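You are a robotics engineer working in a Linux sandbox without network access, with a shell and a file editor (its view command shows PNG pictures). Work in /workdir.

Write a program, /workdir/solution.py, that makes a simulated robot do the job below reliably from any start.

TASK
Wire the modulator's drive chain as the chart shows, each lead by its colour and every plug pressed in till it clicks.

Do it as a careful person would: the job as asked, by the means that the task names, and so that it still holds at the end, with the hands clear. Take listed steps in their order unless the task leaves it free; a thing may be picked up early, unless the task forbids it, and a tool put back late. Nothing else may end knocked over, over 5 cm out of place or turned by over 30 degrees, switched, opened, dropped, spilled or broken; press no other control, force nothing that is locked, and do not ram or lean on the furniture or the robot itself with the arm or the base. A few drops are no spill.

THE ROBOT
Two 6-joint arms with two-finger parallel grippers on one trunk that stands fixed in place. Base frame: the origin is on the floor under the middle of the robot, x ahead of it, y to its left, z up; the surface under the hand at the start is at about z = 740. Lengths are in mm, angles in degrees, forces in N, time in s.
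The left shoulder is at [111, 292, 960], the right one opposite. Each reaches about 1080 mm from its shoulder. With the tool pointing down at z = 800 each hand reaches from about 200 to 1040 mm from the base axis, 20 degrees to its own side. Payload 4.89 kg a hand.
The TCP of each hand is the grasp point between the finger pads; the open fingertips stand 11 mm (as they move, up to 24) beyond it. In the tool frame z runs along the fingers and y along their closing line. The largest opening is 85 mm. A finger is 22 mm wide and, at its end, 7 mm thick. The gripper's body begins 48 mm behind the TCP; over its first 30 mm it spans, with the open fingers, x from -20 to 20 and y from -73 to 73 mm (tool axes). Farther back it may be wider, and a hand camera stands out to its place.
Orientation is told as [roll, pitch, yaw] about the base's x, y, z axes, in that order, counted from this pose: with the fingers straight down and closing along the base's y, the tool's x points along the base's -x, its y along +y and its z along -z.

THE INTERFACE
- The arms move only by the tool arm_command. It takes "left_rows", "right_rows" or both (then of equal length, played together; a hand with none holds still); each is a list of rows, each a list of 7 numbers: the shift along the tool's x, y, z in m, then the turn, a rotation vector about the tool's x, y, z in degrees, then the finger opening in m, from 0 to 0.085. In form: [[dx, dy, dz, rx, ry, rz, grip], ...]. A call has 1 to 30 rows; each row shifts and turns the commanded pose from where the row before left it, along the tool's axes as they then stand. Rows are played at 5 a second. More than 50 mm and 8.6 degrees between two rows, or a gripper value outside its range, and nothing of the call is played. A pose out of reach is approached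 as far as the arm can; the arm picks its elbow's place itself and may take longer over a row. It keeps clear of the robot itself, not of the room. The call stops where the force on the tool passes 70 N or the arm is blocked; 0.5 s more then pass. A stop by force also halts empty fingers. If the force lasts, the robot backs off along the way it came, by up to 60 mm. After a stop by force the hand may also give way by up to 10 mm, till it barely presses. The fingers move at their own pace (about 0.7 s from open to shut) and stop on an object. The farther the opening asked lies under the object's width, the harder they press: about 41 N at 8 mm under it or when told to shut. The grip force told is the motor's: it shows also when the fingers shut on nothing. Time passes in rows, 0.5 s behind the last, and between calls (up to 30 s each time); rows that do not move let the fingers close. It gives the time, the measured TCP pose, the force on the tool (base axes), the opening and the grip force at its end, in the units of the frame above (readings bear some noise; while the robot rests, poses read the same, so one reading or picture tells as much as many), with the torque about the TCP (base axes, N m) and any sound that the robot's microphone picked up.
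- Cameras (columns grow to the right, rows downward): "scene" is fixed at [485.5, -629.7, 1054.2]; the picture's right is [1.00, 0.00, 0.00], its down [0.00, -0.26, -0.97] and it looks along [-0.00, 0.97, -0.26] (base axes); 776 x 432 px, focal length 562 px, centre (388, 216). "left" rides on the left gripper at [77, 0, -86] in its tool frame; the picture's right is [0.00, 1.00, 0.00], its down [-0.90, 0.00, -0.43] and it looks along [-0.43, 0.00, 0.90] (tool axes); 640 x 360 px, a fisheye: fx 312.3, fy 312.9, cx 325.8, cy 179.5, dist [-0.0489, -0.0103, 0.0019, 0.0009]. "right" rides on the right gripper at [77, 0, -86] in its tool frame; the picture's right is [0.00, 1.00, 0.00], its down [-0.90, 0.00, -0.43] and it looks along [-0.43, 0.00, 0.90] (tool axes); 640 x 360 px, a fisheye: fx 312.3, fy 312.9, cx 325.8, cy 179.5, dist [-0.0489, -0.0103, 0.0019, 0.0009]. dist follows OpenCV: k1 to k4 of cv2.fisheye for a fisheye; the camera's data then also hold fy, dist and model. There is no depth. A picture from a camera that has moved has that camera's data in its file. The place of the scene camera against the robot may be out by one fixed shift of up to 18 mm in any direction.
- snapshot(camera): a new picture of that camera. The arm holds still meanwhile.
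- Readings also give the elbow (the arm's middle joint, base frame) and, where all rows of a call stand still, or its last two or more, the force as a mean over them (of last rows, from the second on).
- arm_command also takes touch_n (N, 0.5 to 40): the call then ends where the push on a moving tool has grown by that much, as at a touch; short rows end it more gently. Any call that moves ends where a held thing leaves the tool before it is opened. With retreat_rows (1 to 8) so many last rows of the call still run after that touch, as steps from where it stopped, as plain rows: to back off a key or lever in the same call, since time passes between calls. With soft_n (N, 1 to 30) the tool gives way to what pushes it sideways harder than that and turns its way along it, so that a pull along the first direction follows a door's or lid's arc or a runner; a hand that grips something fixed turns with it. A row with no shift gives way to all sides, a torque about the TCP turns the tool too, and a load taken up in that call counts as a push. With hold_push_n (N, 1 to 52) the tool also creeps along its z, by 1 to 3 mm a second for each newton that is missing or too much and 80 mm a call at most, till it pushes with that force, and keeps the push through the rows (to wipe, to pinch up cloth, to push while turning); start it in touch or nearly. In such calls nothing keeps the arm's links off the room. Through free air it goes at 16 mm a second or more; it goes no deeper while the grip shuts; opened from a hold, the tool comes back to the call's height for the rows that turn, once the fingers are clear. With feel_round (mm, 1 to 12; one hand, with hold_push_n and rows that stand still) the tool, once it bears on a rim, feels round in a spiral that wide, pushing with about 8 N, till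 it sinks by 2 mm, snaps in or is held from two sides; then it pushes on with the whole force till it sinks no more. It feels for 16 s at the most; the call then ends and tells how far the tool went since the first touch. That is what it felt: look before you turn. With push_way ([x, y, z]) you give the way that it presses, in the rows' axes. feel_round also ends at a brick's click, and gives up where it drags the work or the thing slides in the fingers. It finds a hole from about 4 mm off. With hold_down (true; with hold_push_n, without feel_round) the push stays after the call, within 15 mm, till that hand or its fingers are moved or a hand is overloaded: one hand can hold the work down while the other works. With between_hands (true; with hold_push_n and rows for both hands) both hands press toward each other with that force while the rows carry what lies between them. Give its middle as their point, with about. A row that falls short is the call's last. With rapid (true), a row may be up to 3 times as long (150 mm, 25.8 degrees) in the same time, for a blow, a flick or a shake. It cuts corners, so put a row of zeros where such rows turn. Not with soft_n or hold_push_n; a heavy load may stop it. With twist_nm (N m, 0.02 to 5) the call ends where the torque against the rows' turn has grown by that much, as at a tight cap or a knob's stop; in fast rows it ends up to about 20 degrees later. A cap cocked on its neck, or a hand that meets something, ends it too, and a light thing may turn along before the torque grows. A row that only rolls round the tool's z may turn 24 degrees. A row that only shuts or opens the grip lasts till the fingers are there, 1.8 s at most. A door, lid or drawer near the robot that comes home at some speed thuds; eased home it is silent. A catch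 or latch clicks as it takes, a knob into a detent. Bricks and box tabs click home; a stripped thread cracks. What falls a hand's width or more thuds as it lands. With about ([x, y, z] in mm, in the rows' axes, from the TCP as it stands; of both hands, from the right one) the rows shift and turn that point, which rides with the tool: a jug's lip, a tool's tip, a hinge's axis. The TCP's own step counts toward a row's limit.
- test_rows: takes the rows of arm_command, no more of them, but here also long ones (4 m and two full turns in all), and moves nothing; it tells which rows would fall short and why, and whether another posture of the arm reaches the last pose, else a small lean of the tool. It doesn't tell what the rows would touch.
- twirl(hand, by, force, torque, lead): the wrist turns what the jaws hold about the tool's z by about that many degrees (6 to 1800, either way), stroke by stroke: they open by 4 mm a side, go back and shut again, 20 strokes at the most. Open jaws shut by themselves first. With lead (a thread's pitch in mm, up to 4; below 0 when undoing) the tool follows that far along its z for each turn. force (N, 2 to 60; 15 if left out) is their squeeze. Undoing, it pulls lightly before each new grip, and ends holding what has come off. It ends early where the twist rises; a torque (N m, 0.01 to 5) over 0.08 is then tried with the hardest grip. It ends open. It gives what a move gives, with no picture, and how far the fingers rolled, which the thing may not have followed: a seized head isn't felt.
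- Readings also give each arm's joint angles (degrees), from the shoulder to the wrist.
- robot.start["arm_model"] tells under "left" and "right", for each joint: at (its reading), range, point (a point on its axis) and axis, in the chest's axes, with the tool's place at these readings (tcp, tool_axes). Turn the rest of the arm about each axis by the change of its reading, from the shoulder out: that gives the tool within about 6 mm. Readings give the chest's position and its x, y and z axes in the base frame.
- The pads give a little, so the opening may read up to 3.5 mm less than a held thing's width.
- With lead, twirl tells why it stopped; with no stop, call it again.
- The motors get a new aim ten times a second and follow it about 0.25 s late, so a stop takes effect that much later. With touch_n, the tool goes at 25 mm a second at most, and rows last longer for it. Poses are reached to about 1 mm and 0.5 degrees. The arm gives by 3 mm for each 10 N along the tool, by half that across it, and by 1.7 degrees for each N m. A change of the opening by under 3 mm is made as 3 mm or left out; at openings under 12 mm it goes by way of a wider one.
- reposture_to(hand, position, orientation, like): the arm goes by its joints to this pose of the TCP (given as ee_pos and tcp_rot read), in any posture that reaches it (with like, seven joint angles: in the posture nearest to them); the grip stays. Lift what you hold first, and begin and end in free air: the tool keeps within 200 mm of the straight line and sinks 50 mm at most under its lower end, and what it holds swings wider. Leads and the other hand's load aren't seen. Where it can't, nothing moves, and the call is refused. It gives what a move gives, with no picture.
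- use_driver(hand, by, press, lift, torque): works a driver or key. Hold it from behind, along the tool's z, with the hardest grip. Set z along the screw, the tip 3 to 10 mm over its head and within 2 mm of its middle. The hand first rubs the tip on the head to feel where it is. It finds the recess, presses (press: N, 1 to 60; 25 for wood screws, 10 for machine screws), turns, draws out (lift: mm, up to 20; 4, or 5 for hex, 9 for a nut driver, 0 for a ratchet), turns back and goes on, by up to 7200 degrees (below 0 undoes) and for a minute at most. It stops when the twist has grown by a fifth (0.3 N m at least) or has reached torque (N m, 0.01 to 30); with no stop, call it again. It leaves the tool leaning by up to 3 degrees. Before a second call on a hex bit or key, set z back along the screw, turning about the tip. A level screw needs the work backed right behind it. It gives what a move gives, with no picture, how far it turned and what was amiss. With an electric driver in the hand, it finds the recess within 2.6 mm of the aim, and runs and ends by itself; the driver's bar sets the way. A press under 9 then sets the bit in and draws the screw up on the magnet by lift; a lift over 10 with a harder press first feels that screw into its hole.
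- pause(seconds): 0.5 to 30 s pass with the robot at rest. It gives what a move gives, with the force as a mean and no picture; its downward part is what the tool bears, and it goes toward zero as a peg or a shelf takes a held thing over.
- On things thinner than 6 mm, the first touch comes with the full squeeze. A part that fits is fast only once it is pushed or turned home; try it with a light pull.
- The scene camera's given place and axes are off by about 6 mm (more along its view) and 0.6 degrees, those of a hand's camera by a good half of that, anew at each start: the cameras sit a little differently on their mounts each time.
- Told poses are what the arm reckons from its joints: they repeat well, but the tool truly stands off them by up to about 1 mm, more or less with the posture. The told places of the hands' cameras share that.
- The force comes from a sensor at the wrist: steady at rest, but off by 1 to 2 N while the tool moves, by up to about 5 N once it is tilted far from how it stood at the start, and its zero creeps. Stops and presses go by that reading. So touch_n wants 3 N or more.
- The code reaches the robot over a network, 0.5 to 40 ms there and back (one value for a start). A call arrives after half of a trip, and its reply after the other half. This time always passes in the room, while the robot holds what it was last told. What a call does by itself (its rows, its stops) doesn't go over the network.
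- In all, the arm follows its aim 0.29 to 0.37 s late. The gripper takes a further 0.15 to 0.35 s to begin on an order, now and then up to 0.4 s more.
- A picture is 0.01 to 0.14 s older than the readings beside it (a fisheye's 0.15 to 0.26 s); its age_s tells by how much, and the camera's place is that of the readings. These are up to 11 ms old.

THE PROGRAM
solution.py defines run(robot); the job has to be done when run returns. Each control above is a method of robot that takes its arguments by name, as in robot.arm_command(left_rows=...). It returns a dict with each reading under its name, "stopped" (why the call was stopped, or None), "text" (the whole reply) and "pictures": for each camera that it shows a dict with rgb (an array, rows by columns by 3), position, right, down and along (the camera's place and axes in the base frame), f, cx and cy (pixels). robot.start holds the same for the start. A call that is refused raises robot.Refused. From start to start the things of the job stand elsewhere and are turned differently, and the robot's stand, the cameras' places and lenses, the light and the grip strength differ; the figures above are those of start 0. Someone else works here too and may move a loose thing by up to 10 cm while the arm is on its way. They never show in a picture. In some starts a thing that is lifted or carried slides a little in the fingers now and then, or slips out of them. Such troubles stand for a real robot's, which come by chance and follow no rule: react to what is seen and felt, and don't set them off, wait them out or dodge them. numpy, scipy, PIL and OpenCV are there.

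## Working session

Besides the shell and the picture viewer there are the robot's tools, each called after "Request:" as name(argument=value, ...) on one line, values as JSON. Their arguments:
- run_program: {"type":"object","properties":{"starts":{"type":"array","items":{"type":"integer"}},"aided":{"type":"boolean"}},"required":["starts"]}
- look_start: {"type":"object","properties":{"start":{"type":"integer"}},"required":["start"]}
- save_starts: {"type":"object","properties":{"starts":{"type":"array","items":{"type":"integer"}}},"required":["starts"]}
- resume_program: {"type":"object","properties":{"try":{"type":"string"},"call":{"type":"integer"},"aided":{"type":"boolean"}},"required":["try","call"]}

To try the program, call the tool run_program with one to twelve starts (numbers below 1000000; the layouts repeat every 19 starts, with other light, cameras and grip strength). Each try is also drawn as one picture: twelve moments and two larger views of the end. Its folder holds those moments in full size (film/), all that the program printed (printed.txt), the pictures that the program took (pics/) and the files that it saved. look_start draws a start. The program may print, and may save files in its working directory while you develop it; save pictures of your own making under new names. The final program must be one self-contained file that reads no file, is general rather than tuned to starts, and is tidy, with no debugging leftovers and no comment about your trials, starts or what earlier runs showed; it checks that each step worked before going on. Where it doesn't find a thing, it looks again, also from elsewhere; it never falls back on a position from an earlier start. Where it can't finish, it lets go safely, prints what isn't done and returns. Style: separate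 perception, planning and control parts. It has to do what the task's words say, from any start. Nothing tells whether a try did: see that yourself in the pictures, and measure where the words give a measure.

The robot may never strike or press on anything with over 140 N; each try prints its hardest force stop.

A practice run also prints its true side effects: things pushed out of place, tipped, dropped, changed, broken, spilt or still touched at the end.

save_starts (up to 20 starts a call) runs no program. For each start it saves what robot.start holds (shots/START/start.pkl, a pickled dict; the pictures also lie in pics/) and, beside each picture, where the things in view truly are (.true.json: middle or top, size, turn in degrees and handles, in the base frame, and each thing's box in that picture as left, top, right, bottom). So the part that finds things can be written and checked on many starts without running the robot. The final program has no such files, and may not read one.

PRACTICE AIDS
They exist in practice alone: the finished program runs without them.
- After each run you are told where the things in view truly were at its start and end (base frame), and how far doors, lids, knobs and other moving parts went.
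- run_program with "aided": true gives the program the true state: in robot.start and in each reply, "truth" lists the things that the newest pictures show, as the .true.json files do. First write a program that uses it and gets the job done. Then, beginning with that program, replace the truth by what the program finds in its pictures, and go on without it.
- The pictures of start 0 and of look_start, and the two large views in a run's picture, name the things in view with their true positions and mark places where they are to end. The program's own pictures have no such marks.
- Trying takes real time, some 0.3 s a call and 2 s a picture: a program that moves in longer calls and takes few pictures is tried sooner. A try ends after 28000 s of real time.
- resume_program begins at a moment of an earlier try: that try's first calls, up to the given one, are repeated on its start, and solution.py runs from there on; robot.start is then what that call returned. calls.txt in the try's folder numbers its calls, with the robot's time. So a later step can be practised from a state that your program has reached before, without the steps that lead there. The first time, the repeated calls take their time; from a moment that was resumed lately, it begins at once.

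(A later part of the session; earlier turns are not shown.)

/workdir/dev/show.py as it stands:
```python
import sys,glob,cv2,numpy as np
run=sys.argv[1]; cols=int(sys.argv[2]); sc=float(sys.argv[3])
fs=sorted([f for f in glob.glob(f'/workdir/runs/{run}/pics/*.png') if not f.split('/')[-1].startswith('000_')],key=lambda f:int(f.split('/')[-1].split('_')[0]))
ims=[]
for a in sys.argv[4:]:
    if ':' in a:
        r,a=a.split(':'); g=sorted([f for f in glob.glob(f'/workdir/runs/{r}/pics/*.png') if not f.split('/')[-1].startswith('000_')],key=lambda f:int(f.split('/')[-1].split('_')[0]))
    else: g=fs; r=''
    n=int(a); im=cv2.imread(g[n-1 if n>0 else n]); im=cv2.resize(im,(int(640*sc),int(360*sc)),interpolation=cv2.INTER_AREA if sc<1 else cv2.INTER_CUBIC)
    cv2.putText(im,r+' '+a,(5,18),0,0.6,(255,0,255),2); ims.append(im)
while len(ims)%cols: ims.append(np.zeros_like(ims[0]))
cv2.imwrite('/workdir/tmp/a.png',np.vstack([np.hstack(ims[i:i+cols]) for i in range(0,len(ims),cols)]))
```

```bash
cd /workdir; cat runs/009_start0/log.txt | cut -c1-260
```

```text
t25 c17 p8 rail [614.2 440.2 775.8] -0.04 mount [-1.17 -0.12 -3.8 -0.34 -0.20 -0.12 0.01]
t33 c23 p11 survey {red:[[[426.4 285.3] -3.3 1.57] [[421.8 231.1] -4.1 1.54]], yellow:[[[409.3 -94.3] 3.3 1.62] [[411.0 -147.6] 1.96 1.57]], green:[[[433.0 69.5] -1.43 1.62] [[434.8 122.7] -2.2 1.51]], blue:[[[432.7 406.1] 16.6 1.45] [[447.7 355.3] 17.4 1.39]]
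t33 c23 p11 options red oscillator out [[1.00 22.3] [0.00 26.6]]
t46 c27 p13 inspect red [422.1 231.0 748.9] -3.6 rise 2.5 0.86
t49 c29 p14 hover [0.30 0.10 -2.1] -0.41 0.94
t52 c31 p14    ! stopped in row 7 (left hand): the force on the tool changed by as much as was asked; the commanded pose now lies on the row's line, as far along as the tool got [[stopped in row 7 (left hand) the force on the tool changed by as much as was ask
t52 c31 p14 touch True 740.0 [0.13 -0.16 0.13]
t55 c33 p14 grip 14.1 40.6 741.0
t55 c34 p15 landing [444.1 200.4 739.8]
t67 c39 p17 carried 14.1 [1.75 -0.07 0.26] None []
t68 c42 p19  probe [0.00 0.00] [0.10 -0.03 4.8] [1.81 -0.12 0.29]
t71 c43 p19    ! stopped in row 10 (left hand): the force on the tool changed by as much as was asked; the commanded pose now lies on the row's line, as far along as the tool got [[stopped in row 10 (left hand) the force on the tool changed by as much as was a
t72 c44 p19    push [0.08 -0.03 -1.43] [-0.33 -0.05 2.2] []
t74 c45 p19    push [0.08 -0.13 -1.43] [-2.6 0.19 5.3] []
t75 c46 p19    push [0.26 -0.13 -1.59] [-2.7 0.32 7.2] []
t76 c47 p19    push [0.43 -0.03 -2.2] [-2.9 0.60 9.7] []
t79 c50 p19  probe [-2.5 0.00] [-2.1 -0.03 4.3] [1.66 -0.14 -0.29]
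t82 c51 p19    ! stopped in row 8 (left hand): the force on the tool changed by as much as was asked; the commanded pose now lies on the row's line, as far along as the tool got [[stopped in row 8 (left hand) the force on the tool changed by as much as was ask
t83 c52 p19    push [-1.64 -0.13 -0.49] [1.50 0.02 3.2] []
t84 c53 p19    push [-1.70 0.00 -1.33] [0.39 0.30 6.4] []
t86 c54 p19    push [-1.64 -0.03 -1.69] [-1.86 0.69 7.8] []
t87 c55 p19    push [-1.47 -0.13 -1.96] [-2.6 0.92 9.9] []
t91 c59 p19  probe [2.5 0.00] [2.8 -0.32 4.2] [1.40 0.05 -0.07]
t93 c60 p19    ! stopped in row 7 (left hand): the force on the tool changed by as much as was asked; the commanded pose now lies on the row's line, as far along as the tool got [[stopped in row 7 (left hand) the force on the tool changed by as much as was ask
t95 c61 p19    push [2.8 -0.12 0.54] [-0.02 0.18 2.8] []
t96 c62 p19    push [3.0 -0.12 0.57] [-2.7 0.44 7.2] []
t97 c63 p19    push [3.2 -0.13 0.54] [-2.8 0.64 9.2] []
t102 c67 p19  probe [-5.0 0.00] [-5.7 -0.42 3.7] [2.5 -0.05 0.18]
t104 c68 p19    ! stopped in row 6 (left hand): the force on the tool changed by as much as was asked; the commanded pose now lies on the row's line, as far along as the tool got [[stopped in row 6 (left hand) the force on the tool changed by as much as was as
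t105 c69 p19    push [-5.1 -0.32 0.64] [-2.4 -0.09 3.2] []
t106 c70 p19    push [-5.1 -0.32 0.54] [-2.1 0.20 6.7] []
t108 c71 p19    push [-4.9 -0.32 0.54] [-3.8 0.40 9.4] []
t112 c75 p19  probe [5.0 0.00] [5.2 0.68 4.2] [1.29 -0.06 0.45]
t114 c76 p19    ! stopped in row 7 (left hand): the force on the tool changed by as much as was asked; the commanded pose now lies on the row's line, as far along as the tool got [[stopped in row 7 (left hand) the force on the tool changed by as much as was as
t115 c77 p19    push [5.1 0.48 0.61] [-1.11 -0.13 2.8] []
t117 c78 p19    push [5.4 0.48 0.57] [-2.1 0.18 6.9] []
t118 c79 p19    push [5.7 0.37 0.71] [-2.4 0.39 8.9] []
t119 c80 p19    push [5.8 0.37 0.71] [-0.97 0.70 10.2] []
t122 c83 p19  probe [0.00 -2.5] [0.24 2.2 3.9] [1.75 -0.69 0.18]
t124 c84 p19    ! stopped in row 8 (left hand): the force on the tool changed by as much as was asked; the commanded pose now lies on the row's line, as far along as the tool got [[stopped in row 8 (left hand) the force on the tool changed by as much as was as
t126 c85 p19    push [0.14 1.98 0.01] [-1.92 0.63 2.6] []
t127 c86 p19    push [0.21 1.99 0.04] [-2.8 -1.67 4.4] []
t128 c87 p19    push [0.46 1.90 0.00] [-3.2 0.66 8.4] []
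t130 c88 p19    push [0.60 1.99 -0.03] [-3.2 -1.15 10.6] []
t134 c92 p19  probe [0.00 2.5] [-0.16 -2.9 4.2] [1.90 0.08 -0.21]
t136 c93 p19    ! stopped in row 7 (left hand): the force on the tool changed by as much as was asked; the commanded pose now lies on the row's line, as far along as the tool got [[stopped in row 7 (left hand) the force on the tool changed by as much as was as
t138 c94 p19    push [-0.06 -2.8 0.41] [-1.84 0.38 3.0] []
t139 c95 p19    push [-0.14 -2.8 0.31] [-1.30 0.34 6.2] []
t140 c96 p19    push [-0.04 -2.8 0.31] [-3.5 0.65 8.9] []
t141 c97 p19    push [0.30 -2.8 0.37] [-3.5 0.73 10.9] []
t145 c100 p19  probe [-2.5 -2.5] [-2.4 1.98 4.7] [1.81 -0.34 -0.11]
t147 c101 p19    ! stopped in row 8 (left hand): the force on the tool changed by as much as was asked; the commanded pose now lies on the row's line, as far along as the tool got [[stopped in row 8 (left hand) the force on the tool changed by as much as was a
t148 c102 p19    push [-2.3 1.88 0.17] [0.60 0.53 3.3] []
t149 c103 p19    push [-0.99 1.36 -0.56] [0.09 -0.95 5.1] []
t151 c104 p19    push [-0.89 1.19 -1.36] [-0.24 -2.1 5.2] []
t152 c105 p19    push [-0.92 1.12 -1.93] [-0.61 -2.3 7.2] []
t153 c106 p19    push [-0.79 1.12 -2.2] [-2.9 -2.2 8.6] []
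t155 c107 p19    push [-0.51 0.90 -2.4] [-3.3 0.28 10.9] []
t156 c108 p19    push [-0.57 0.99 -3.5] [-1.35 -1.41 11.9] []
t157 c109 p19    push [-0.00 0.73 -3.9] [-2.7 0.60 15.1] []
t158 c110 p19    push [0.14 0.69 -3.9] [-1.49 -1.09 15.8] []
t160 c111 p19    push [0.61 0.61 -4.2] [-2.0 -1.47 17.8] []
t161 c112 p19    push [0.58 0.63 -4.7] [-1.68 0.86 19.9] []
t162 c113 p19    push [1.22 0.45 -5.1] [-2.2 -0.95 22.7] []
t164 c114 p19    push [1.09 0.35 -5.4] [-2.0 -0.94 24.6] []
t165 c115 p19    push [1.32 0.22 -5.7] [-2.1 0.03 26.3] []
t166 c116 p19    push [1.46 -0.11 -7.3] [-4.2 -1.53 25.8] []
t168 c117 p19    push [1.29 -0.04 -7.8] [-2.4 -1.47 26.6] []
t168 c118 p19 RESULT red oscillator out False
t182 c129 p24 survey {red:[[[511.2 241.0] 30.3 1.54]], yellow:[[[409.9 -94.4] 2.3 1.60] [[411.7 -148.0] 1.73 1.59]], green:[[[433.4 69.2] -0.93 1.64] [[435.2 122.4] -1.75 1.54]], blue:[[[433.0 406.1] 16.6 1.46] [[448.2 356.0] 16.0 1.44]], white:[[[354.9 193.5]
t182 c129 p24 options red attenuator in [[0.00 -6.8]]
t196 c135 p27 survey {red:[[[510.8 241.0] 30.0 1.55]], yellow:[[[409.9 -94.4] 2.2 1.61] [[411.6 -148.0] 2.3 1.60]], green:[[[433.4 69.2] -0.50 1.63] [[435.0 122.4] -0.94 1.56]], blue:[[[432.9 405.6] 17.1 1.45] [[448.3 356.5] 16.0 1.44]], white:[[[354.7 193.9] 
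t196 c135 p27 options yellow attenuator out [[0.00 23.0] [8.0 3.0]]
t210 c139 p29 inspect yellow [410.0 -93.8 748.3] 2.6 rise -2.2 0.80
t212 c141 p30 hover [-0.04 -0.08 -1.44] -0.26 0.83
t215 c143 p30    ! stopped in row 7 (left hand): the force on the tool changed by as much as was asked; the commanded pose now lies on the row's line, as far along as the tool got [[stopped in row 7 (left hand) the force on the tool changed by as much as was a
t215 c143 p30 touch True 740.0 [-0.39 -0.69 0.13]
t218 c145 p30 grip 14.1 40.6 741.0
t218 c146 p31 landing [414.1 220.4 739.8]
t232 c151 p33 carried 14.1 [1.76 -0.21 0.31] None []
t234 c154 p35  probe [0.00 0.00] [0.28 0.06 4.1] [1.76 0.12 -0.14]
t236 c155 p35    ! stopped in row 7 (left hand): the force on the tool changed by as much as was asked; the commanded pose now lies on the row's line, as far along as the tool got [[stopped in row 7 (left hand) the force on the tool changed by as much as was a
t238 c156 p35    push [0.21 0.16 -0.37] [-2.8 0.12 3.2] []
t239 c157 p35    push [0.38 0.16 -0.34] [-3.1 0.27 5.0] []
t240 c158 p35    push [0.55 0.19 -0.61] [-3.1 0.36 6.3] []
t241 c159 p35    push [1.06 0.22 -1.31] [-1.96 0.52 7.9] []
t243 c160 p35    push [1.03 0.22 -1.67] [-1.81 0.65 9.7] []
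t247 c164 p35  probe [-2.5 0.00] [-2.0 0.06 4.1] [1.97 -0.22 -0.46]
t249 c165 p35    ! stopped in row 8 (left hand): the force on the tool changed by as much as was asked; the commanded pose now lies on the row's line, as far along as the tool got [[stopped in row 8 (left hand) the force on the tool changed by as much as was a
t251 c166 p35    push [-1.65 0.46 -0.21] [0.12 0.41 2.9] []
t252 c167 p35    push [-1.58 0.49 -0.27] [-0.18 0.57 5.0] []
t253 c168 p35    push [-1.58 0.29 -0.97] [-2.8 1.01 7.7] []
t254 c169 p35    push [-1.51 0.29 -1.24] [-3.2 1.05 9.0] []
t256 c170 p35    push [-1.31 0.19 -2.2] [-3.0 1.10 10.2] []
t257 c171 p35    push [-1.14 0.19 -2.3] [-3.2 1.22 11.7] []
t258 c172 p35    push [-1.13 0.19 -2.6] [-1.08 1.12 13.6] []
t260 c173 p35    push [-1.03 0.19 -3.1] [-3.0 1.34 16.0] []
t261 c174 p35    push [-0.56 0.06 -3.5] [-2.7 1.08 18.1] []
t262 c175 p35    push [-0.65 -0.03 -3.7] [-1.06 -0.88 19.8] []
t264 c176 p35    push [0.31 -0.48 -4.5] [-2.0 0.92 21.8] []
t265 c177 p35    push [0.28 -0.43 -4.6] [-1.19 -0.64 22.7] []
t266 c178 p35    ! None [[heard snap]]
t266 c178 p35    push [0.25 -0.15 -8.3] [-1.01 -1.34 18.3] [snap]
t268 c179 p35 RESULT yellow attenuator out True
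t281 c190 p40 survey {red:[[[510.8 241.0] 30.5 1.55]], yellow:[[[470.7 189.2] 18.1 1.62]], green:[[[433.8 69.5] -0.95 1.62] [[434.9 122.1] -0.85 1.53]], blue:[[[432.7 406.0] 17.1 1.44] [[448.3 356.3] 16.5 1.40]], white:[[[354.8 193.6] -13.5 1.28] [[338.0 141.9
t281 c190 p40 options yellow switch in [[0.00 -3.9]]
t294 c196 p43 survey {red:[[[510.8 241.0] 30.3 1.55]], yellow:[[[470.5 189.1] 18.4 1.66]], green:[[[433.3 69.1] -0.15 1.60] [[435.0 122.5] -1.49 1.51]], blue:[[[432.8 405.7] 16.4 1.47] [[447.7 354.9] 17.3 1.45]], white:[[[354.7 193.5] -14.9 1.27] [[338.1 141.9
t294 c196 p43 options green pulser out [[0.00 22.2] [45.0 22.2]]
t305 c200 p45 inspect green [433.5 69.0 748.3] -1.69 rise -0.67 0.84
t308 c202 p46 hover [-0.25 -0.09 -1.53] -0.27 0.89
t312 c204 p46    ! stopped in row 7 (left hand): the force on the tool changed by as much as was asked; the commanded pose now lies on the row's line, as far along as the tool got [[stopped in row 7 (left hand) the force on the tool changed by as much as was a
t312 c204 p46 touch True 740.1 [0.65 -0.48 0.23]
t315 c206 p46 grip 14.1 40.7 740.9
t315 c207 p47 landing [434.1 300.4 739.8]
t327 c212 p49 carried 14.1 [1.95 -0.05 0.19] None [snap]
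t330 c216 p51  probe [0.00 0.00] [0.13 0.25 4.5] [2.0 0.39 0.27]
t333 c217 p51    ! stopped in row 9 (left hand): the force on the tool changed by as much as was asked; the commanded pose now lies on the row's line, as far along as the tool got [[stopped in row 9 (left hand) the force on the tool changed by as much as was a
t334 c218 p51    push [-0.03 -0.18 -1.75] [-2.9 -0.30 1.86] []
t336 c219 p51    push [0.24 -0.11 -1.81] [-3.0 -0.35 3.8] []
t337 c220 p51    push [0.26 -0.14 -1.81] [-1.03 -0.45 5.7] []
t338 c221 p51    push [0.86 -0.54 -2.3] [-2.5 -0.62 7.8] []
t339 c222 p51    push [0.80 -0.54 -2.7] [-1.47 -0.43 9.8] []
t341 c223 p51    push [1.27 -0.37 -3.1] [-3.0 -0.53 12.5] []
t342 c224 p51    push [1.28 -0.41 -3.5] [-1.86 -0.34 14.7] []
t343 c225 p51    push [1.31 -0.31 -3.5] [-4.0 -0.31 15.9] []
t345 c226 p51    push [1.39 -0.17 -4.3] [-1.81 -0.42 19.4] []
t346 c227 p51    push [1.42 -0.17 -4.3] [-4.0 -0.51 21.5] []
t347 c228 p51    push [1.36 -0.17 -4.7] [-1.75 -0.68 22.0] []
t348 c229 p51    push [1.53 -0.10 -4.7] [-4.2 -0.71 25.1] []
t350 c230 p51    ! None [[heard snap]]
t350 c230 p51    push [1.26 -0.37 -7.6] [-1.88 -0.68 22.1] [snap]
t351 c231 p51 RESULT green pulser out True
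t365 c242 p56 survey {red:[[[511.0 241.0] 30.4 1.57] [[398.4 -242.2] -177.9 1.06]], yellow:[[[470.8 188.9] 18.0 1.63]], green:[[[493.8 310.9] -6.0 1.53]], blue:[[[433.1 405.7] 17.3 1.44] [[447.7 354.8] 17.4 1.42]], white:[[[355.0 192.7] -14.3 1.30] [[338.2 141
t365 c242 p56 options green switch gate [[0.00 11.9]]
t376 c246 p58 inspect green [493.8 310.7 748.5] -6.2 rise -1.28 0.88
t379 c248 p59 hover [-0.33 0.20 -1.67] 0.40 0.91
t383 c250 p59    ! stopped in row 8 (left hand): the force on the tool changed by as much as was asked; the commanded pose now lies on the row's line, as far along as the tool got [[stopped in row 8 (left hand) the force on the tool changed by as much as was a
t383 c250 p59 touch True 739.9 [0.05 -0.13 0.03]
t386 c252 p59 grip 14.1 40.6 741.1
t396 c257 p61 carried 14.1 [1.79 -0.04 0.02] None [snap]
t398 c260 p63  probe [0.00 0.00] [0.87 -0.36 4.2] [1.89 -0.01 0.16]
t400 c261 p63    ! stopped in row 8 (left hand): the force on the tool changed by as much as was asked; the commanded pose now lies on the row's line, as far along as the tool got [[stopped in row 8 (left hand) the force on the tool changed by as much as was a
t401 c262 p63    push [0.82 -0.16 -1.76] [-3.4 0.16 -0.34] []
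t402 c263 p63    push [0.90 -0.09 -1.72] [-3.8 0.16 1.66] []
t404 c264 p63    push [0.91 -0.09 -1.72] [-1.84 -0.02 3.2] []
t405 c265 p63    push [1.38 -0.19 -2.2] [-2.4 -0.07 5.1] []
t406 c266 p63    push [1.58 -0.19 -2.7] [-3.6 -0.02 7.7] []
t408 c267 p63    push [1.49 -0.13 -3.2] [-1.34 -0.08 9.7] []
t409 c268 p63    push [1.42 -0.23 -3.3] [-3.5 -0.05 11.5] []
t410 c269 p63    push [1.63 -0.15 -3.6] [-2.1 -0.17 12.8] []
t412 c270 p63    push [1.63 -0.25 -4.1] [-3.4 -0.28 15.0] []
t413 c271 p63    push [1.94 -0.25 -4.3] [-2.6 -0.24 17.2] []
t414 c272 p63    push [1.64 -0.25 -5.8] [-1.76 -0.42 17.2] []
t415 c273 p63    push [1.77 -0.15 -6.8] [-4.4 -0.31 18.2] []
t417 c274 p63    ! None [[heard snap]]
t417 c274 p63    push [1.61 -0.05 -7.8] [-2.2 -0.22 18.4] [snap]
t418 c275 p63 RESULT green switch gate True
t432 c286 p68 survey {red:[[[510.6 240.4] 30.0 1.59]], yellow:[[[470.7 188.7] 18.3 1.66]], green:[], blue:[[[447.5 355.2] 17.4 1.46] [[432.8 405.8] 17.7 1.44]], white:[[[355.0 192.7] -15.3 1.30] [[338.6 141.7] -16.9 1.24]]}
t432 c286 p68 options blue switch out [[0.00 12.5] [0.00 22.2]]
t442 c290 p70 inspect blue [447.6 355.6 748.3] 16.7 rise 1.66 0.82
t445 c292 p71 hover [-0.11 -0.29 -1.44] 0.04 0.88
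t448 c294 p71    ! stopped in row 7 (left hand): the force on the tool changed by as much as was asked; the commanded pose now lies on the row's line, as far along as the tool got [[stopped in row 7 (left hand) the force on the tool changed by as much as was a
t448 c294 p71 touch True 739.9 [0.13 -0.56 -0.07]
t451 c296 p71 grip 14.1 40.3 741.1
t451 c297 p72 landing [404.1 240.4 739.8]
t464 c302 p74 carried 14.1 [1.87 -0.10 -0.07] None [snap]
t466 c305 p76  probe [0.00 0.00] [1.71 -0.21 4.4] [1.50 -0.40 0.44]
t468 c306 p76    ! stopped in row 8 (left hand): the force on the tool changed by as much as was asked; the commanded pose now lies on the row's line, as far along as the tool got [[stopped in row 8 (left hand) the force on the tool changed by as much as was a
t469 c307 p76    push [2.2 -0.48 0.63] [0.97 -0.70 3.1] []
t471 c308 p76    push [2.3 -0.61 0.59] [0.11 -0.06 6.1] []
t472 c309 p76    push [2.3 -0.64 0.56] [-2.6 0.46 9.1] []
t475 c312 p76  probe [-2.5 0.00] [-0.69 -0.31 3.5] [2.4 -0.09 0.49]
t477 c313 p76    ! stopped in row 6 (left hand): the force on the tool changed by as much as was asked; the commanded pose now lies on the row's line, as far along as the tool got [[stopped in row 6 (left hand) the force on the tool changed by as much as was a
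t478 c314 p76    push [0.05 0.53 0.83] [-1.07 1.01 2.6] []
t479 c315 p76    push [0.29 0.93 0.99] [-0.94 1.55 6.4] []
t481 c316 p76    push [0.19 -0.17 0.19] [-1.30 0.21 7.8] []
t482 c317 p76    push [0.33 -0.10 -0.14] [-1.21 0.59 10.2] []
t486 c321 p76  probe [2.5 0.00] [4.2 -0.67 3.8] [1.64 0.20 0.00]
t488 c322 p76    ! stopped in row 8 (left hand): the force on the tool changed by as much as was asked; the commanded pose now lies on the row's line, as far along as the tool got [[stopped in row 8 (left hand) the force on the tool changed by as much as was a
t490 c323 p76    push [3.9 -0.31 0.26] [-0.26 -1.54 2.6] []
t491 c324 p76    push [4.0 -0.37 0.29] [-3.0 -0.60 7.4] []
t492 c325 p76    push [4.1 -0.37 0.33] [-3.3 -0.43 9.8] []
t497 c329 p76  probe [-5.0 0.00] [-3.9 -0.50 4.5] [1.99 0.02 0.02]
t499 c330 p76    ! stopped in row 8 (left hand): the force on the tool changed by as much as was asked; the commanded pose now lies on the row's line, as far along as the tool got [[stopped in row 8 (left hand) the force on the tool changed by as much as was a
t500 c331 p76    push [-3.6 -0.70 -0.04] [-0.13 0.40 3.0] []
t502 c332 p76    push [-3.5 -0.70 -0.04] [-0.25 0.50 7.1] []
t503 c333 p76    push [-2.2 -0.35 -1.68] [0.04 1.34 6.5] []
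t504 c334 p76    push [-2.3 -0.32 -1.74] [-0.27 0.81 7.2] []
t506 c335 p76    push [-2.3 -0.32 -2.5] [-2.7 0.61 11.1] []
t507 c336 p76    push [-2.3 -0.22 -3.5] [-2.9 0.61 11.3] []
t508 c337 p76    push [-2.2 -0.22 -3.8] [-3.6 0.66 14.2] []
t509 c338 p76    push [-2.2 -0.22 -3.8] [-3.5 0.68 15.0] []
t511 c339 p76    push [-2.2 -0.52 -4.1] [-3.6 0.67 17.3] []
t512 c340 p76    push [-2.2 -0.52 -4.5] [-3.6 0.84 19.3] []
t513 c341 p76    push [-2.2 -0.14 -4.7] [-3.4 -1.30 21.2] []
t515 c342 p76    push [-2.0 -0.02 -5.2] [-3.9 0.87 23.1] []
t516 c343 p76    push [-2.0 -0.13 -5.5] [-2.1 1.07 24.9] []
t517 c344 p76    push [-1.59 -0.01 -7.1] [-2.7 -0.86 24.1] []
t518 c345 p76    push [-1.55 0.04 -7.1] [-1.43 0.38 25.5] []
t520 c346 p76    ! None [[heard snap]]
t520 c346 p76    push [-1.75 0.30 -8.4] [-4.4 1.79 27.7] [snap]
t521 c347 p76 RESULT blue switch out True
t535 c358 p81 survey {red:[[[510.5 241.0] 30.0 1.56]], yellow:[[[470.4 189.1] 17.9 1.65]], green:[], blue:[[[465.5 278.4] 30.5 1.44]], white:[[[354.6 193.3] -16.5 1.32] [[338.3 142.1] -16.5 1.20]]}
t535 c358 p81 options blue amplifier in [[0.00 13.3]]
t546 c362 p83 inspect blue [464.9 277.8 747.9] 32.0 rise 2.1 0.81
t549 c364 p84 hover [0.14 -0.07 -1.12] -0.30 0.85
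t552 c366 p84    ! stopped in row 7 (left hand): the force on the tool changed by as much as was asked; the commanded pose now lies on the row's line, as far along as the tool got [[stopped in row 7 (left hand) the force on the tool changed by as much as was a
t552 c366 p84 touch True 739.8 [0.04 0.09 0.03]
t554 c368 p84 grip 14.1 40.6 741.0
t564 c373 p86 carried 13.5 [1.97 0.31 0.17] None [snap]
t568 c377 p88  probe [0.00 0.00] [0.28 -0.13 4.2] [2.2 0.36 0.57]
t570 c378 p88    ! stopped in row 9 (left hand): the force on the tool changed by as much as was asked; the commanded pose now lies on the row's line, as far along as the tool got [[stopped in row 9 (left hand) the force on the tool changed by as much as was a
t571 c379 p88    push [0.65 0.11 -1.63] [-3.4 0.12 1.48] []
t572 c380 p88    push [0.72 0.11 -1.70] [-3.8 0.34 3.6] []
t574 c381 p88    push [0.82 0.07 -1.70] [-3.1 0.47 5.8] []
t575 c382 p88    push [0.89 0.07 -1.96] [-1.36 0.48 7.1] []
t576 c383 p88    push [0.92 0.27 -2.7] [-3.5 0.84 9.1] []
t578 c384 p88    push [1.13 0.00 -3.2] [-1.65 1.32 11.1] []
t579 c385 p88    push [1.13 0.00 -3.6] [-2.8 1.36 12.4] []
t580 c386 p88    push [1.23 0.20 -3.8] [-3.7 1.61 14.7] []
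t582 c387 p88    push [1.27 0.04 -4.8] [-1.78 -0.86 14.3] []
t583 c388 p88    push [1.27 0.06 -5.9] [-1.57 1.06 14.5] []
t584 c389 p88    push [1.27 0.02 -6.4] [-4.3 -0.73 15.6] []
t586 c390 p88    ! None [[heard snap]]
t586 c390 p88    push [1.24 0.04 -7.6] [-2.4 -1.47 15.6] [snap]
t587 c391 p88 RESULT blue amplifier in True
t600 c402 p93 survey {red:[[[510.7 240.9] 30.8 1.57]], yellow:[[[470.7 189.1] 17.9 1.62]], green:[], blue:[], white:[[[354.9 192.9] -13.6 1.25] [[338.4 141.8] -16.1 1.21]]}
t600 c402 p93 options white amplifier out [[0.00 68.8] [0.00 71.8]]
t609 c406 p95 inspect white [354.7 193.2 747.2] -18.0 rise 2.4 0.68
t612 c408 p96 hover [0.53 0.23 -0.41] -0.19 0.91
t615 c410 p96    ! stopped in row 7 (left hand): the force on the tool changed by as much as was asked; the commanded pose now lies on the row's line, as far along as the tool got [[stopped in row 7 (left hand) the force on the tool changed by as much as was a
t615 c410 p96 touch True 740.2 [0.07 -0.23 0.33]
t618 c412 p96 grip 14.1 40.9 741.1
t618 c413 p97 landing [413.9 -79.6 739.8]
t631 c418 p99 carried 14.1 [1.78 0.08 0.43] None [snap]
t633 c421 p101  probe [0.00 0.00] [1.34 -0.20 3.3] [1.68 0.22 0.28]
t635 c422 p101    ! stopped in row 10 (left hand): the force on the tool changed by as much as was asked; the commanded pose now lies on the row's line, as far along as the tool got [[stopped in row 10 (left hand) the force on the tool changed by as much as wa
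t636 c423 p101    push [1.07 -0.30 -2.9] [-2.3 0.08 2.6] []
t638 c424 p101    push [1.14 -0.30 -2.9] [-2.8 0.36 4.6] []
t639 c425 p101    push [1.28 -0.34 -2.9] [-2.9 0.68 6.4] []
t640 c426 p101    push [1.45 -0.26 -3.1] [-2.8 -1.05 7.8] []
t642 c427 p101    push [1.62 -0.44 -3.3] [-3.2 0.74 9.9] []
t643 c428 p101    push [1.69 -0.44 -3.7] [-3.5 1.22 11.9] []
t644 c429 p101    push [1.60 -0.30 -4.3] [-1.31 -0.88 13.5] []
t646 c430 p101    push [1.60 -0.38 -4.7] [-4.0 1.27 16.3] []
t647 c431 p101    push [1.67 -0.30 -5.0] [-4.2 -0.15 18.0] []
t648 c432 p101    push [1.74 -0.35 -5.0] [-4.3 1.40 19.1] []
t650 c433 p101    push [1.61 -0.23 -6.7] [-1.92 -0.24 17.4] []
t651 c434 p101    ! None [[heard snap]]
t651 c434 p101    push [1.34 -0.27 -8.1] [-4.4 -0.21 18.6] [snap]
t652 c435 p101 RESULT white amplifier out True
t666 c446 p106 survey {red:[[[510.8 241.2] 29.9 1.56] [[389.9 -242.7] 0.12 1.07]], yellow:[[[470.5 189.1] 18.4 1.63]], green:[], blue:[], white:[[[442.8 -39.3] 5.6 1.40]]}
t666 c446 p106 options white load in [[0.00 14.1]]
t675 c450 p108 inspect white [442.7 -39.8 747.1] 2.1 rise 2.8 0.72
t678 c452 p109 hover [0.02 0.30 -0.26] 0.52 0.81
t681 c454 p109    ! stopped in row 7 (left hand): the force on the tool changed by as much as was asked; the commanded pose now lies on the row's line, as far along as the tool got [[stopped in row 7 (left hand) the force on the tool changed by as much as was 
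t681 c454 p109 touch True 739.8 [0.25 -0.55 -0.17]
t684 c456 p109 grip 14.1 40.6 741.1
t694 c461 p111 carried 14.1 [1.87 0.23 0.41] None [snap]
t696 c464 p113  probe [0.00 0.00] [1.03 -0.08 4.3] [1.64 -0.03 0.63]
t698 c465 p113    ! stopped in row 9 (left hand): the force on the tool changed by as much as was asked; the commanded pose now lies on the row's line, as far along as the tool got [[stopped in row 9 (left hand) the force on the tool changed by as much as was 
t699 c466 p113    push [0.87 -0.58 -1.48] [0.31 0.12 2.5] []
t701 c467 p113    push [0.90 -0.50 -1.51] [-2.0 0.79 5.1] []
t702 c468 p113    push [0.97 -0.47 -1.98] [-2.5 1.28 7.6] []
t703 c469 p113    push [1.34 -0.66 -2.2] [-2.3 -0.74 8.1] []
t705 c470 p113    push [1.51 -0.75 -2.4] [-2.6 1.42 10.3] []
t706 c471 p113    push [1.68 -0.34 -3.1] [-2.2 -0.29 11.0] []
t707 c472 p113    push [1.92 -0.21 -3.1] [-2.7 -0.12 13.8] []
t708 c473 p113    push [2.2 -0.21 -3.3] [-2.6 0.04 15.7] []
t710 c474 p113    push [2.2 -0.26 -3.6] [-1.23 2.3 17.4] []
t711 c475 p113    push [2.4 -0.31 -3.8] [-2.8 0.97 19.5] []
t712 c476 p113    push [2.6 -0.25 -3.9] [-1.28 0.79 21.1] []
t714 c477 p113    push [3.2 -0.65 -3.8] [-2.6 1.17 22.8] []
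t715 c478 p113    push [3.5 -0.62 -3.9] [-1.58 1.34 24.6] []
t716 c479 p113    push [3.8 -0.69 -4.0] [-1.44 1.56 26.3] []
t718 c480 p113    push [4.3 -0.56 -4.5] [-1.59 1.89 28.1] []
t719 c481 p113    push [4.8 -0.07 -6.1] [-0.42 0.43 29.5] []
t720 c482 p113 RESULT white load in False
t733 c493 p118 survey {red:[[[510.9 241.2] 30.5 1.56]], yellow:[[[470.6 189.3] 18.2 1.62]], green:[], blue:[], white:[]}
```

```bash
cd /workdir; ls runs/009_start0 runs/009_start0/film | head -40; nproc; free -g | head -2
```

```text
runs/009_start0:
calls.txt
film
film.png
log.txt
pics
printed.txt
shots.pkl
solution.py

runs/009_start0/film:
00_0s.png
01_33s.png
02_67s.png
03_102s.png
04_127s.png
05_177s.png
06_232s.png
07_327s.png
08_405s.png
09_555s.png
10_648s.png
11_741s.png
2
               total        used        free      shared  buff/cache   available
Mem:               3           0           3           0           0           3
```

```bash
cd /workdir; for s in 8 14; do echo == $s; grep -v '   ! ' runs/009_start$s/log.txt | awk '/ push /{last=$0; n++; next} {if(last!=""){print "      last(" n ")" last; last=""; n=0} print}' | grep -v -E 'survey|hover|touch|landing|carried|inspect' | sed -E 's/^t[0-9]+ c[0-9]+ //; s/t[0-9]+ c[0-9]+ p[0-9]+ +//' | cut -c1-110; done
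```

```text
== 8
p8 rail [662.7 441.1 775.6] 0.07 mount [-0.43 2.2 -5.2 -0.44 -0.00 -0.07 0.04]
p11 options red oscillator out [[9.0 16.5] [1.00 31.1]]
p14 grip 14.1 35.9 741.2
p19  probe [0.00 0.00] [0.17 0.52 4.3] [-1.00 -0.86 0.06]
      last(16)push [3.5 -0.73 -11.8] [-2.5 0.80 22.0] []
p19 RESULT red oscillator out False
p24 options red attenuator in [[41.0 3.6]]
p27 grip 13.7 35.4 746.0
p31  probe [0.00 0.00] [0.05 0.14 4.4] [-0.75 -0.98 0.56]
      last(3)push [0.87 0.07 -0.21] [-0.75 0.83 9.0] []
p31  probe [-2.5 0.00] [-2.8 -0.06 4.0] [-0.50 -1.06 0.06]
      last(16)push [0.98 -0.37 -10.1] [-4.3 -0.58 26.6] []
p31 RESULT red attenuator in False
p36 options yellow attenuator out [[0.00 62.5] [0.00 23.2]]
p39 grip 14.1 36.1 740.9
p44  probe [0.00 0.00] [-0.19 0.18 4.2] [-0.67 -0.91 0.51]
      last(16)push [2.9 -0.60 -11.2] [-1.89 -0.80 22.2] []
p44 RESULT yellow attenuator out False
p49 options yellow switch in [[0.00 21.4]]
p52 grip 13.7 36.3 741.2
p56  probe [0.00 0.00] [0.25 0.47 4.3] [-0.55 -1.35 0.42]
      last(16)push [3.4 -0.75 -9.9] [-1.74 -0.46 25.1] []
p56 RESULT yellow switch in False
p61 options green pulser out [[0.00 86.1] [0.00 76.2]]
p64 grip 14.1 35.1 741.3
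p69  probe [0.00 0.00] [-0.21 0.48 4.1] [-0.25 -1.37 0.48]
      last(12)push [2.0 -0.64 -9.2] [-3.8 0.11 18.1] [snap]
p69 RESULT green pulser out True
p74 options green switch gate [[60.0 -2.7]]
p77 options blue switch out [[0.00 13.3] [0.00 35.0]]
p80 grip 0.00 25.8 783.1
p83 RESULT blue switch out False
p88 options blue amplifier in [[0.00 13.3] [0.00 34.6]]
p91 grip 0.00 28.9 793.6
p93 RESULT blue amplifier in False
p98 options white amplifier out [[0.00 2.0] [0.00 0.17]]
== 14
p8 rail [613.0 439.5 776.2] 0.04 mount [-1.19 0.77 10.2 0.03 -0.08 -0.19 -0.02]
p11 options red oscillator out [[8.0 66.3] [0.00 66.3]]
p14 grip 14.0 34.3 740.9
p19  probe [0.00 0.00] [-0.27 0.26 4.5] [-2.3 -1.31 1.73]
      last(16)push [2.9 0.65 -12.2] [-1.71 0.18 24.1] []
p19 RESULT red oscillator out False
p24 options red attenuator in [[0.00 22.2]]
p27 grip 14.0 33.6 740.8
p31  probe [0.00 0.00] [0.21 0.18 4.0] [-2.7 -1.68 1.85]
      last(10)push [1.79 0.66 -9.8] [-0.72 1.03 13.7] [snap]
p31 RESULT red attenuator in True
p36 options yellow attenuator out [[0.00 13.6] [14.0 0.00]]
p39 grip 14.0 33.4 740.9
p44  probe [0.00 0.00] [1.64 0.64 3.7] [-2.9 -1.60 1.35]
      last(16)push [4.6 0.61 -12.3] [-2.4 0.32 22.7] []
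p44 RESULT yellow attenuator out False
p49 options yellow switch in [[6.0 -5.3]]
p52 options green pulser out [[7.0 13.3] [0.00 22.2]]
p55 grip 14.0 33.4 741.2
p60  probe [0.00 0.00] [1.72 1.18 3.9] [-2.2 -1.17 1.38]
      last(16)push [4.4 0.91 -12.0] [-1.72 -0.68 24.6] []
p60 RESULT green pulser out False
p65 options green switch gate [[0.00 26.5]]
p68 grip 0.00 25.0 779.3
p70 RESULT green switch gate False
p75 options blue switch out [[0.00 57.4] [0.00 71.4]]
p78 grip 0.00 27.5 765.9
p81 RESULT blue switch out False
p86 options blue amplifier in [[0.00 61.2] [0.00 71.8]]
p89 grip 0.00 26.6 768.6
p91 RESULT blue amplifier in False
p96 options white amplifier out [[0.00 31.2] [0.00 40.1]]
p99 grip 14.0 33.6 741.2
p104  probe [0.00 0.00] [1.97 0.95 4.3] [-2.8 -1.14 2.0]
      last(16)push [5.7 0.45 -10.3] [-2.1 -0.34 26.0] []
p104 RESULT white amplifier out False
p109 options white load in [[0.00 -8.7]]
```

```bash
cd /workdir; grep -E '^t[0-9]+ c[0-9]+ p(7[7-9]|80|8[8-9]|9[01]) ' runs/009_start8/log.txt | grep -v survey | cut -c1-330; echo; grep -E '^t[0-9]+ c[0-9]+ p(6[5-8]|7[6-8]) ' runs/009_start14/log.txt | grep -v survey | cut -c1-330; echo;  grep -E ' p19 ' runs/009_start8/log.txt | grep -v '!' | cut -c1-100
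```

```text
t390 c271 p77 options blue switch out [[0.00 13.3] [0.00 35.0]]
t397 c274 p78    ! stopped in row 3 (left hand): the arm was blocked (forearm on something outside); the commanded pose is now the measured one [[the left forearm leant on something, up to 52 N ] [stopped in row 3 (left hand) the arm was blocked (forearm on something outside); the commanded pose is now the measured one]]
t397 c275 p79 inspect blue [500.7 504.5 745.5] -2.2 rise -1.17 0.79
t399 c276 p79    ! stopped in row 2 (left hand): the arm was blocked; the commanded pose is now the measured one [[the left forearm leant on something, up to 45 N ] [stopped in row 2 (left hand) the arm was blocked; the commanded pose is now the measured one]]
t399 c277 p80 hover [0.04 -1.28 1.13] 0.21 0.79
t401 c278 p80    ! stopped in row 5 (left hand): the arm was blocked (forearm on something outside); the commanded pose is now the measured one [[the left forearm leant on something, up to 62 N ] [stopped in row 5 (left hand) the arm was blocked (forearm on something outside); the commanded pose is now the measured one]]
t404 c279 p80 touch False 783.0 [16.7 -65.5 44.9]
t406 c281 p80 grip 0.00 25.8 783.1
t431 c299 p88 options blue amplifier in [[0.00 13.3] [0.00 34.6]]
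t441 c302 p89    ! stopped in row 3 (left hand): the arm was blocked (forearm on something outside); the commanded pose is now the measured one [[the left forearm leant on something, up to 45 N ] [stopped in row 3 (left hand) the arm was blocked (forearm on something outside); the commanded pose is now the measured one]]
t441 c303 p90 inspect blue [500.5 503.3 747.5] 0.20 rise 4.3 0.75
t443 c304 p90    ! stopped in row 3 (left hand): the arm was blocked (forearm on something outside); the commanded pose is now the measured one [[the left forearm leant on something, up to 81 N ] [stopped in row 3 (left hand) the arm was blocked (forearm on something outside); the commanded pose is now the measured one]]
t443 c305 p91 hover [-0.86 0.77 -0.88] -1.83 0.76
t445 c306 p91    ! stopped in row 3 (left hand): the arm was blocked; the commanded pose is now the measured one [[the left forearm leant on something, up to 70 N ] [stopped in row 3 (left hand) the arm was blocked; the commanded pose is now the measured one]]
t447 c307 p91 touch False 793.6 [15.4 -68.5 55.6]
t450 c309 p91 grip 0.00 28.9 793.6

t322 c214 p65 options green switch gate [[0.00 26.5]]
t334 c218 p67 inspect green [464.6 370.7 748.8] 76.4 rise 0.05 0.86
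t335 c219 p67    ! stopped in row 6 (left hand): the arm was blocked (forearm on something outside); the commanded pose is now the measured one [[the left forearm leant on something, up to 30 N ] [stopped in row 6 (left hand) the arm was blocked (forearm on something outside); the commanded pose is now the measured one]]
t335 c220 p68 hover [-0.41 -0.32 -1.58] -0.26 0.87
t338 c221 p68    ! stopped in row 5 (left hand): the arm was blocked (forearm on something outside); the commanded pose is now the measured one [[the left forearm leant on something, up to 53 N ] [stopped in row 5 (left hand) the arm was blocked (forearm on something outside); the commanded pose is now the measured one]]
t340 c222 p68 touch False 779.2 [16.0 -22.7 40.6]
t342 c224 p68 grip 0.00 25.0 779.3
t376 c243 p76    ! stopped in row 4 (left hand): the arm was blocked (forearm on something outside); the commanded pose is now the measured one [[the left forearm leant on something, up to 31 N ] [stopped in row 4 (left hand) the arm was blocked (forearm on something outside); the commanded pose is now the measured one]]
t376 c244 p77 inspect blue [328.8 475.0 754.5] 22.0 rise 2.2 0.66
t378 c245 p77    ! stopped in row 3 (left hand): the arm was blocked (forearm on something outside); the commanded pose is now the measured one [[the left forearm leant on something, up to 47 N ] [stopped in row 3 (left hand) the arm was blocked (forearm on something outside); the commanded pose is now the measured one]]
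t378 c246 p78 hover [-0.82 -0.44 -7.3] -1.29 0.81
t381 c247 p78    ! stopped in row 6 (left hand): the arm was blocked (forearm on something outside); the commanded pose is now the measured one [[the left forearm leant on something, up to 46 N ] [stopped in row 6 (left hand) the arm was blocked (forearm on something outside); the commanded pose is now the measured one]]
t383 c248 p78 touch False 764.9 [11.8 -31.0 26.4]
t386 c250 p78 grip 0.00 27.5 765.9

t69 c43 p19  probe [0.00 0.00] [0.17 0.52 4.3] [-1.00 -0.86 0.06]
t73 c45 p19    push [-0.16 -0.08 -2.6] [0.28 -0.26 2.6] []
t74 c46 p19    push [-0.06 -0.05 -2.6] [-2.5 -1.18 5.5] []
t76 c47 p19    push [0.11 -0.11 -2.8] [-2.3 0.46 7.0] []
t77 c48 p19    push [0.38 -0.16 -3.1] [-2.5 -1.21 8.9] []
t78 c49 p19    push [0.75 -0.28 -3.9] [-2.2 0.50 10.0] []
t79 c50 p19    push [1.39 -0.30 -4.4] [-2.4 -1.11 12.8] []
t80 c51 p19    push [1.33 -0.35 -4.5] [-0.56 0.13 13.7] []
t82 c52 p19    push [2.1 -0.57 -5.2] [-1.32 -1.64 15.5] []
t83 c53 p19    push [2.3 -0.77 -5.5] [-1.05 -1.91 17.6] []
t84 c54 p19    push [2.4 -0.70 -5.9] [-0.93 -1.69 19.3] []
t85 c55 p19    push [2.9 -0.75 -6.3] [-2.2 0.82 21.5] []
t86 c56 p19    push [3.0 -0.90 -7.3] [-1.22 -1.12 22.7] []
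t88 c57 p19    push [3.0 -0.70 -8.0] [-0.88 -0.32 22.3] []
t89 c58 p19    push [3.1 -0.93 -9.8] [-2.5 1.18 22.4] []
t90 c59 p19    push [3.5 -0.80 -10.8] [-1.27 -1.08 22.5] []
t91 c60 p19    push [3.5 -0.73 -11.8] [-2.5 0.80 22.0] []
t92 c61 p19 RESULT red oscillator out False
```

```bash
cd /workdir; python3 dev/show.py 009_start0 3 0.75 116 117 118 119 120 009_start8:76
```

```text
(no output)
```

View /workdir/tmp/a.png

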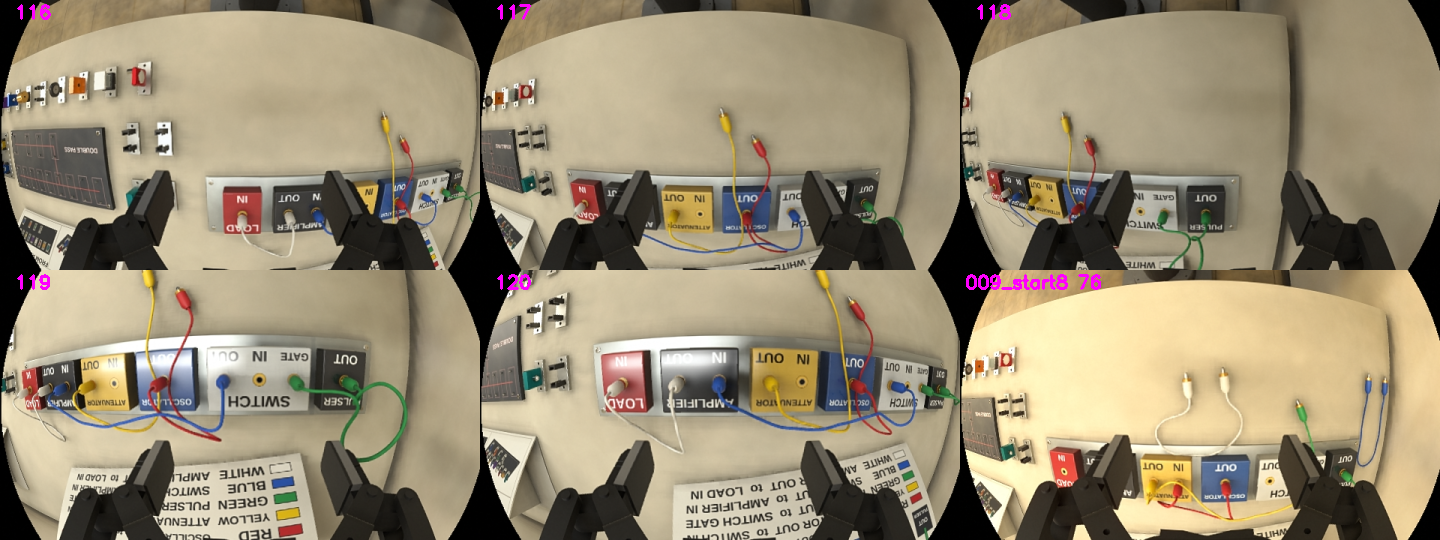

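```bash
cd /workdir; python3 -c "
import pickle,numpy as np
s=pickle.load(open('shots/8/start.pkl','rb'))
print(s.keys())
m=s['arm_model']
for side in ('left','right'):
  print(side, {k:v for k,v in m[side].items() if k!='joints'})
  for j in m[side]['joints']: print('  ',j)
"; ls runs/009_start8/film; sed -n '270,280p' runs/009_start8/calls.txt | cut -c1-200; cat runs/009_start8/printed.txt | tail -5 | cut -c1-600
```

```text
dict_keys(['stopped', 'text', 't', 'left_ee_pos', 'left_tcp_rot', 'left_wrist_force', 'left_torque', 'left_width', 'left_gripper_force', 'left_joint angles', 'left_elbow', 'right_ee_pos', 'right_tcp_rot', 'right_wrist_force', 'right_torque', 'right_width', 'right_gripper_force', 'right_joint angles', 'right_elbow', 'chest position', 'chest axes', 'pictures', 'arm_model'])
left {'at': [-19.88, -4.88, 0.0, 109.46, 104.58, 90.04, -19.85], 'range': [[-170.0, 170.0], [-95.0, 112.0], [0.0, 0.0], [2.0, 164.0], [-66.0, 273.0], [-170.0, 170.0], [-175.0, 175.0]], 'point': [[60.0, 420.0, 0.0], [106.9, 290.2, 0.0], [106.9, 290.2, 0.0], [28.4, 401.1, 423.5], [385.2, 530.1, 324.7], [428.3, 410.7, 324.7], [522.3, 444.8, 224.7]], 'axis': [[0.0, 0.0, -1.0], [-0.34, 0.9404, 0.0], [0.0, 0.0, 0.0], [-0.34, 0.9404, 0.0], [0.34, -0.9404, 0.0], [0.9404, 0.34, -0.0002], [0.0004, -0.0007, 1.0]], 'slides': [False, False, False, False, False, False, False], 'tcp': [522.3, 444.8, 82.7], 'tool_axes': [[-1.0, -0.0006, 0.0004], [-0.0006, 1.0, 0.0007], [-0.0004, 0.0007, -1.0]]}
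00_0s.png
01_21s.png
02_49s.png
03_72s.png
04_96s.png
05_133s.png
06_165s.png
07_214s.png
08_265s.png
09_329s.png
10_406s.png
11_491s.png
270 389.5 s arm_command
271 389.5 s snapshot
272 395.9 s arm_command
273 395.9 s snapshot
274 396.9 s arm_command
275 396.9 s snapshot
276 398.9 s arm_command
277 398.9 s snapshot
278 401.3 s arm_command
279 403.5 s arm_command
280 404.3 s arm_command
red oscillator out False; red attenuator in False; yellow attenuator out False; yellow switch in False; green pulser out True; blue switch out False; blue amplifier in False;Traceback (most recent call last):
  File "<string>", line 8, in <module>
    for j in m[side]['joints']: print('  ',j)
             ~~~~~~~^^^^^^^^^^
KeyError: 'joints'
```

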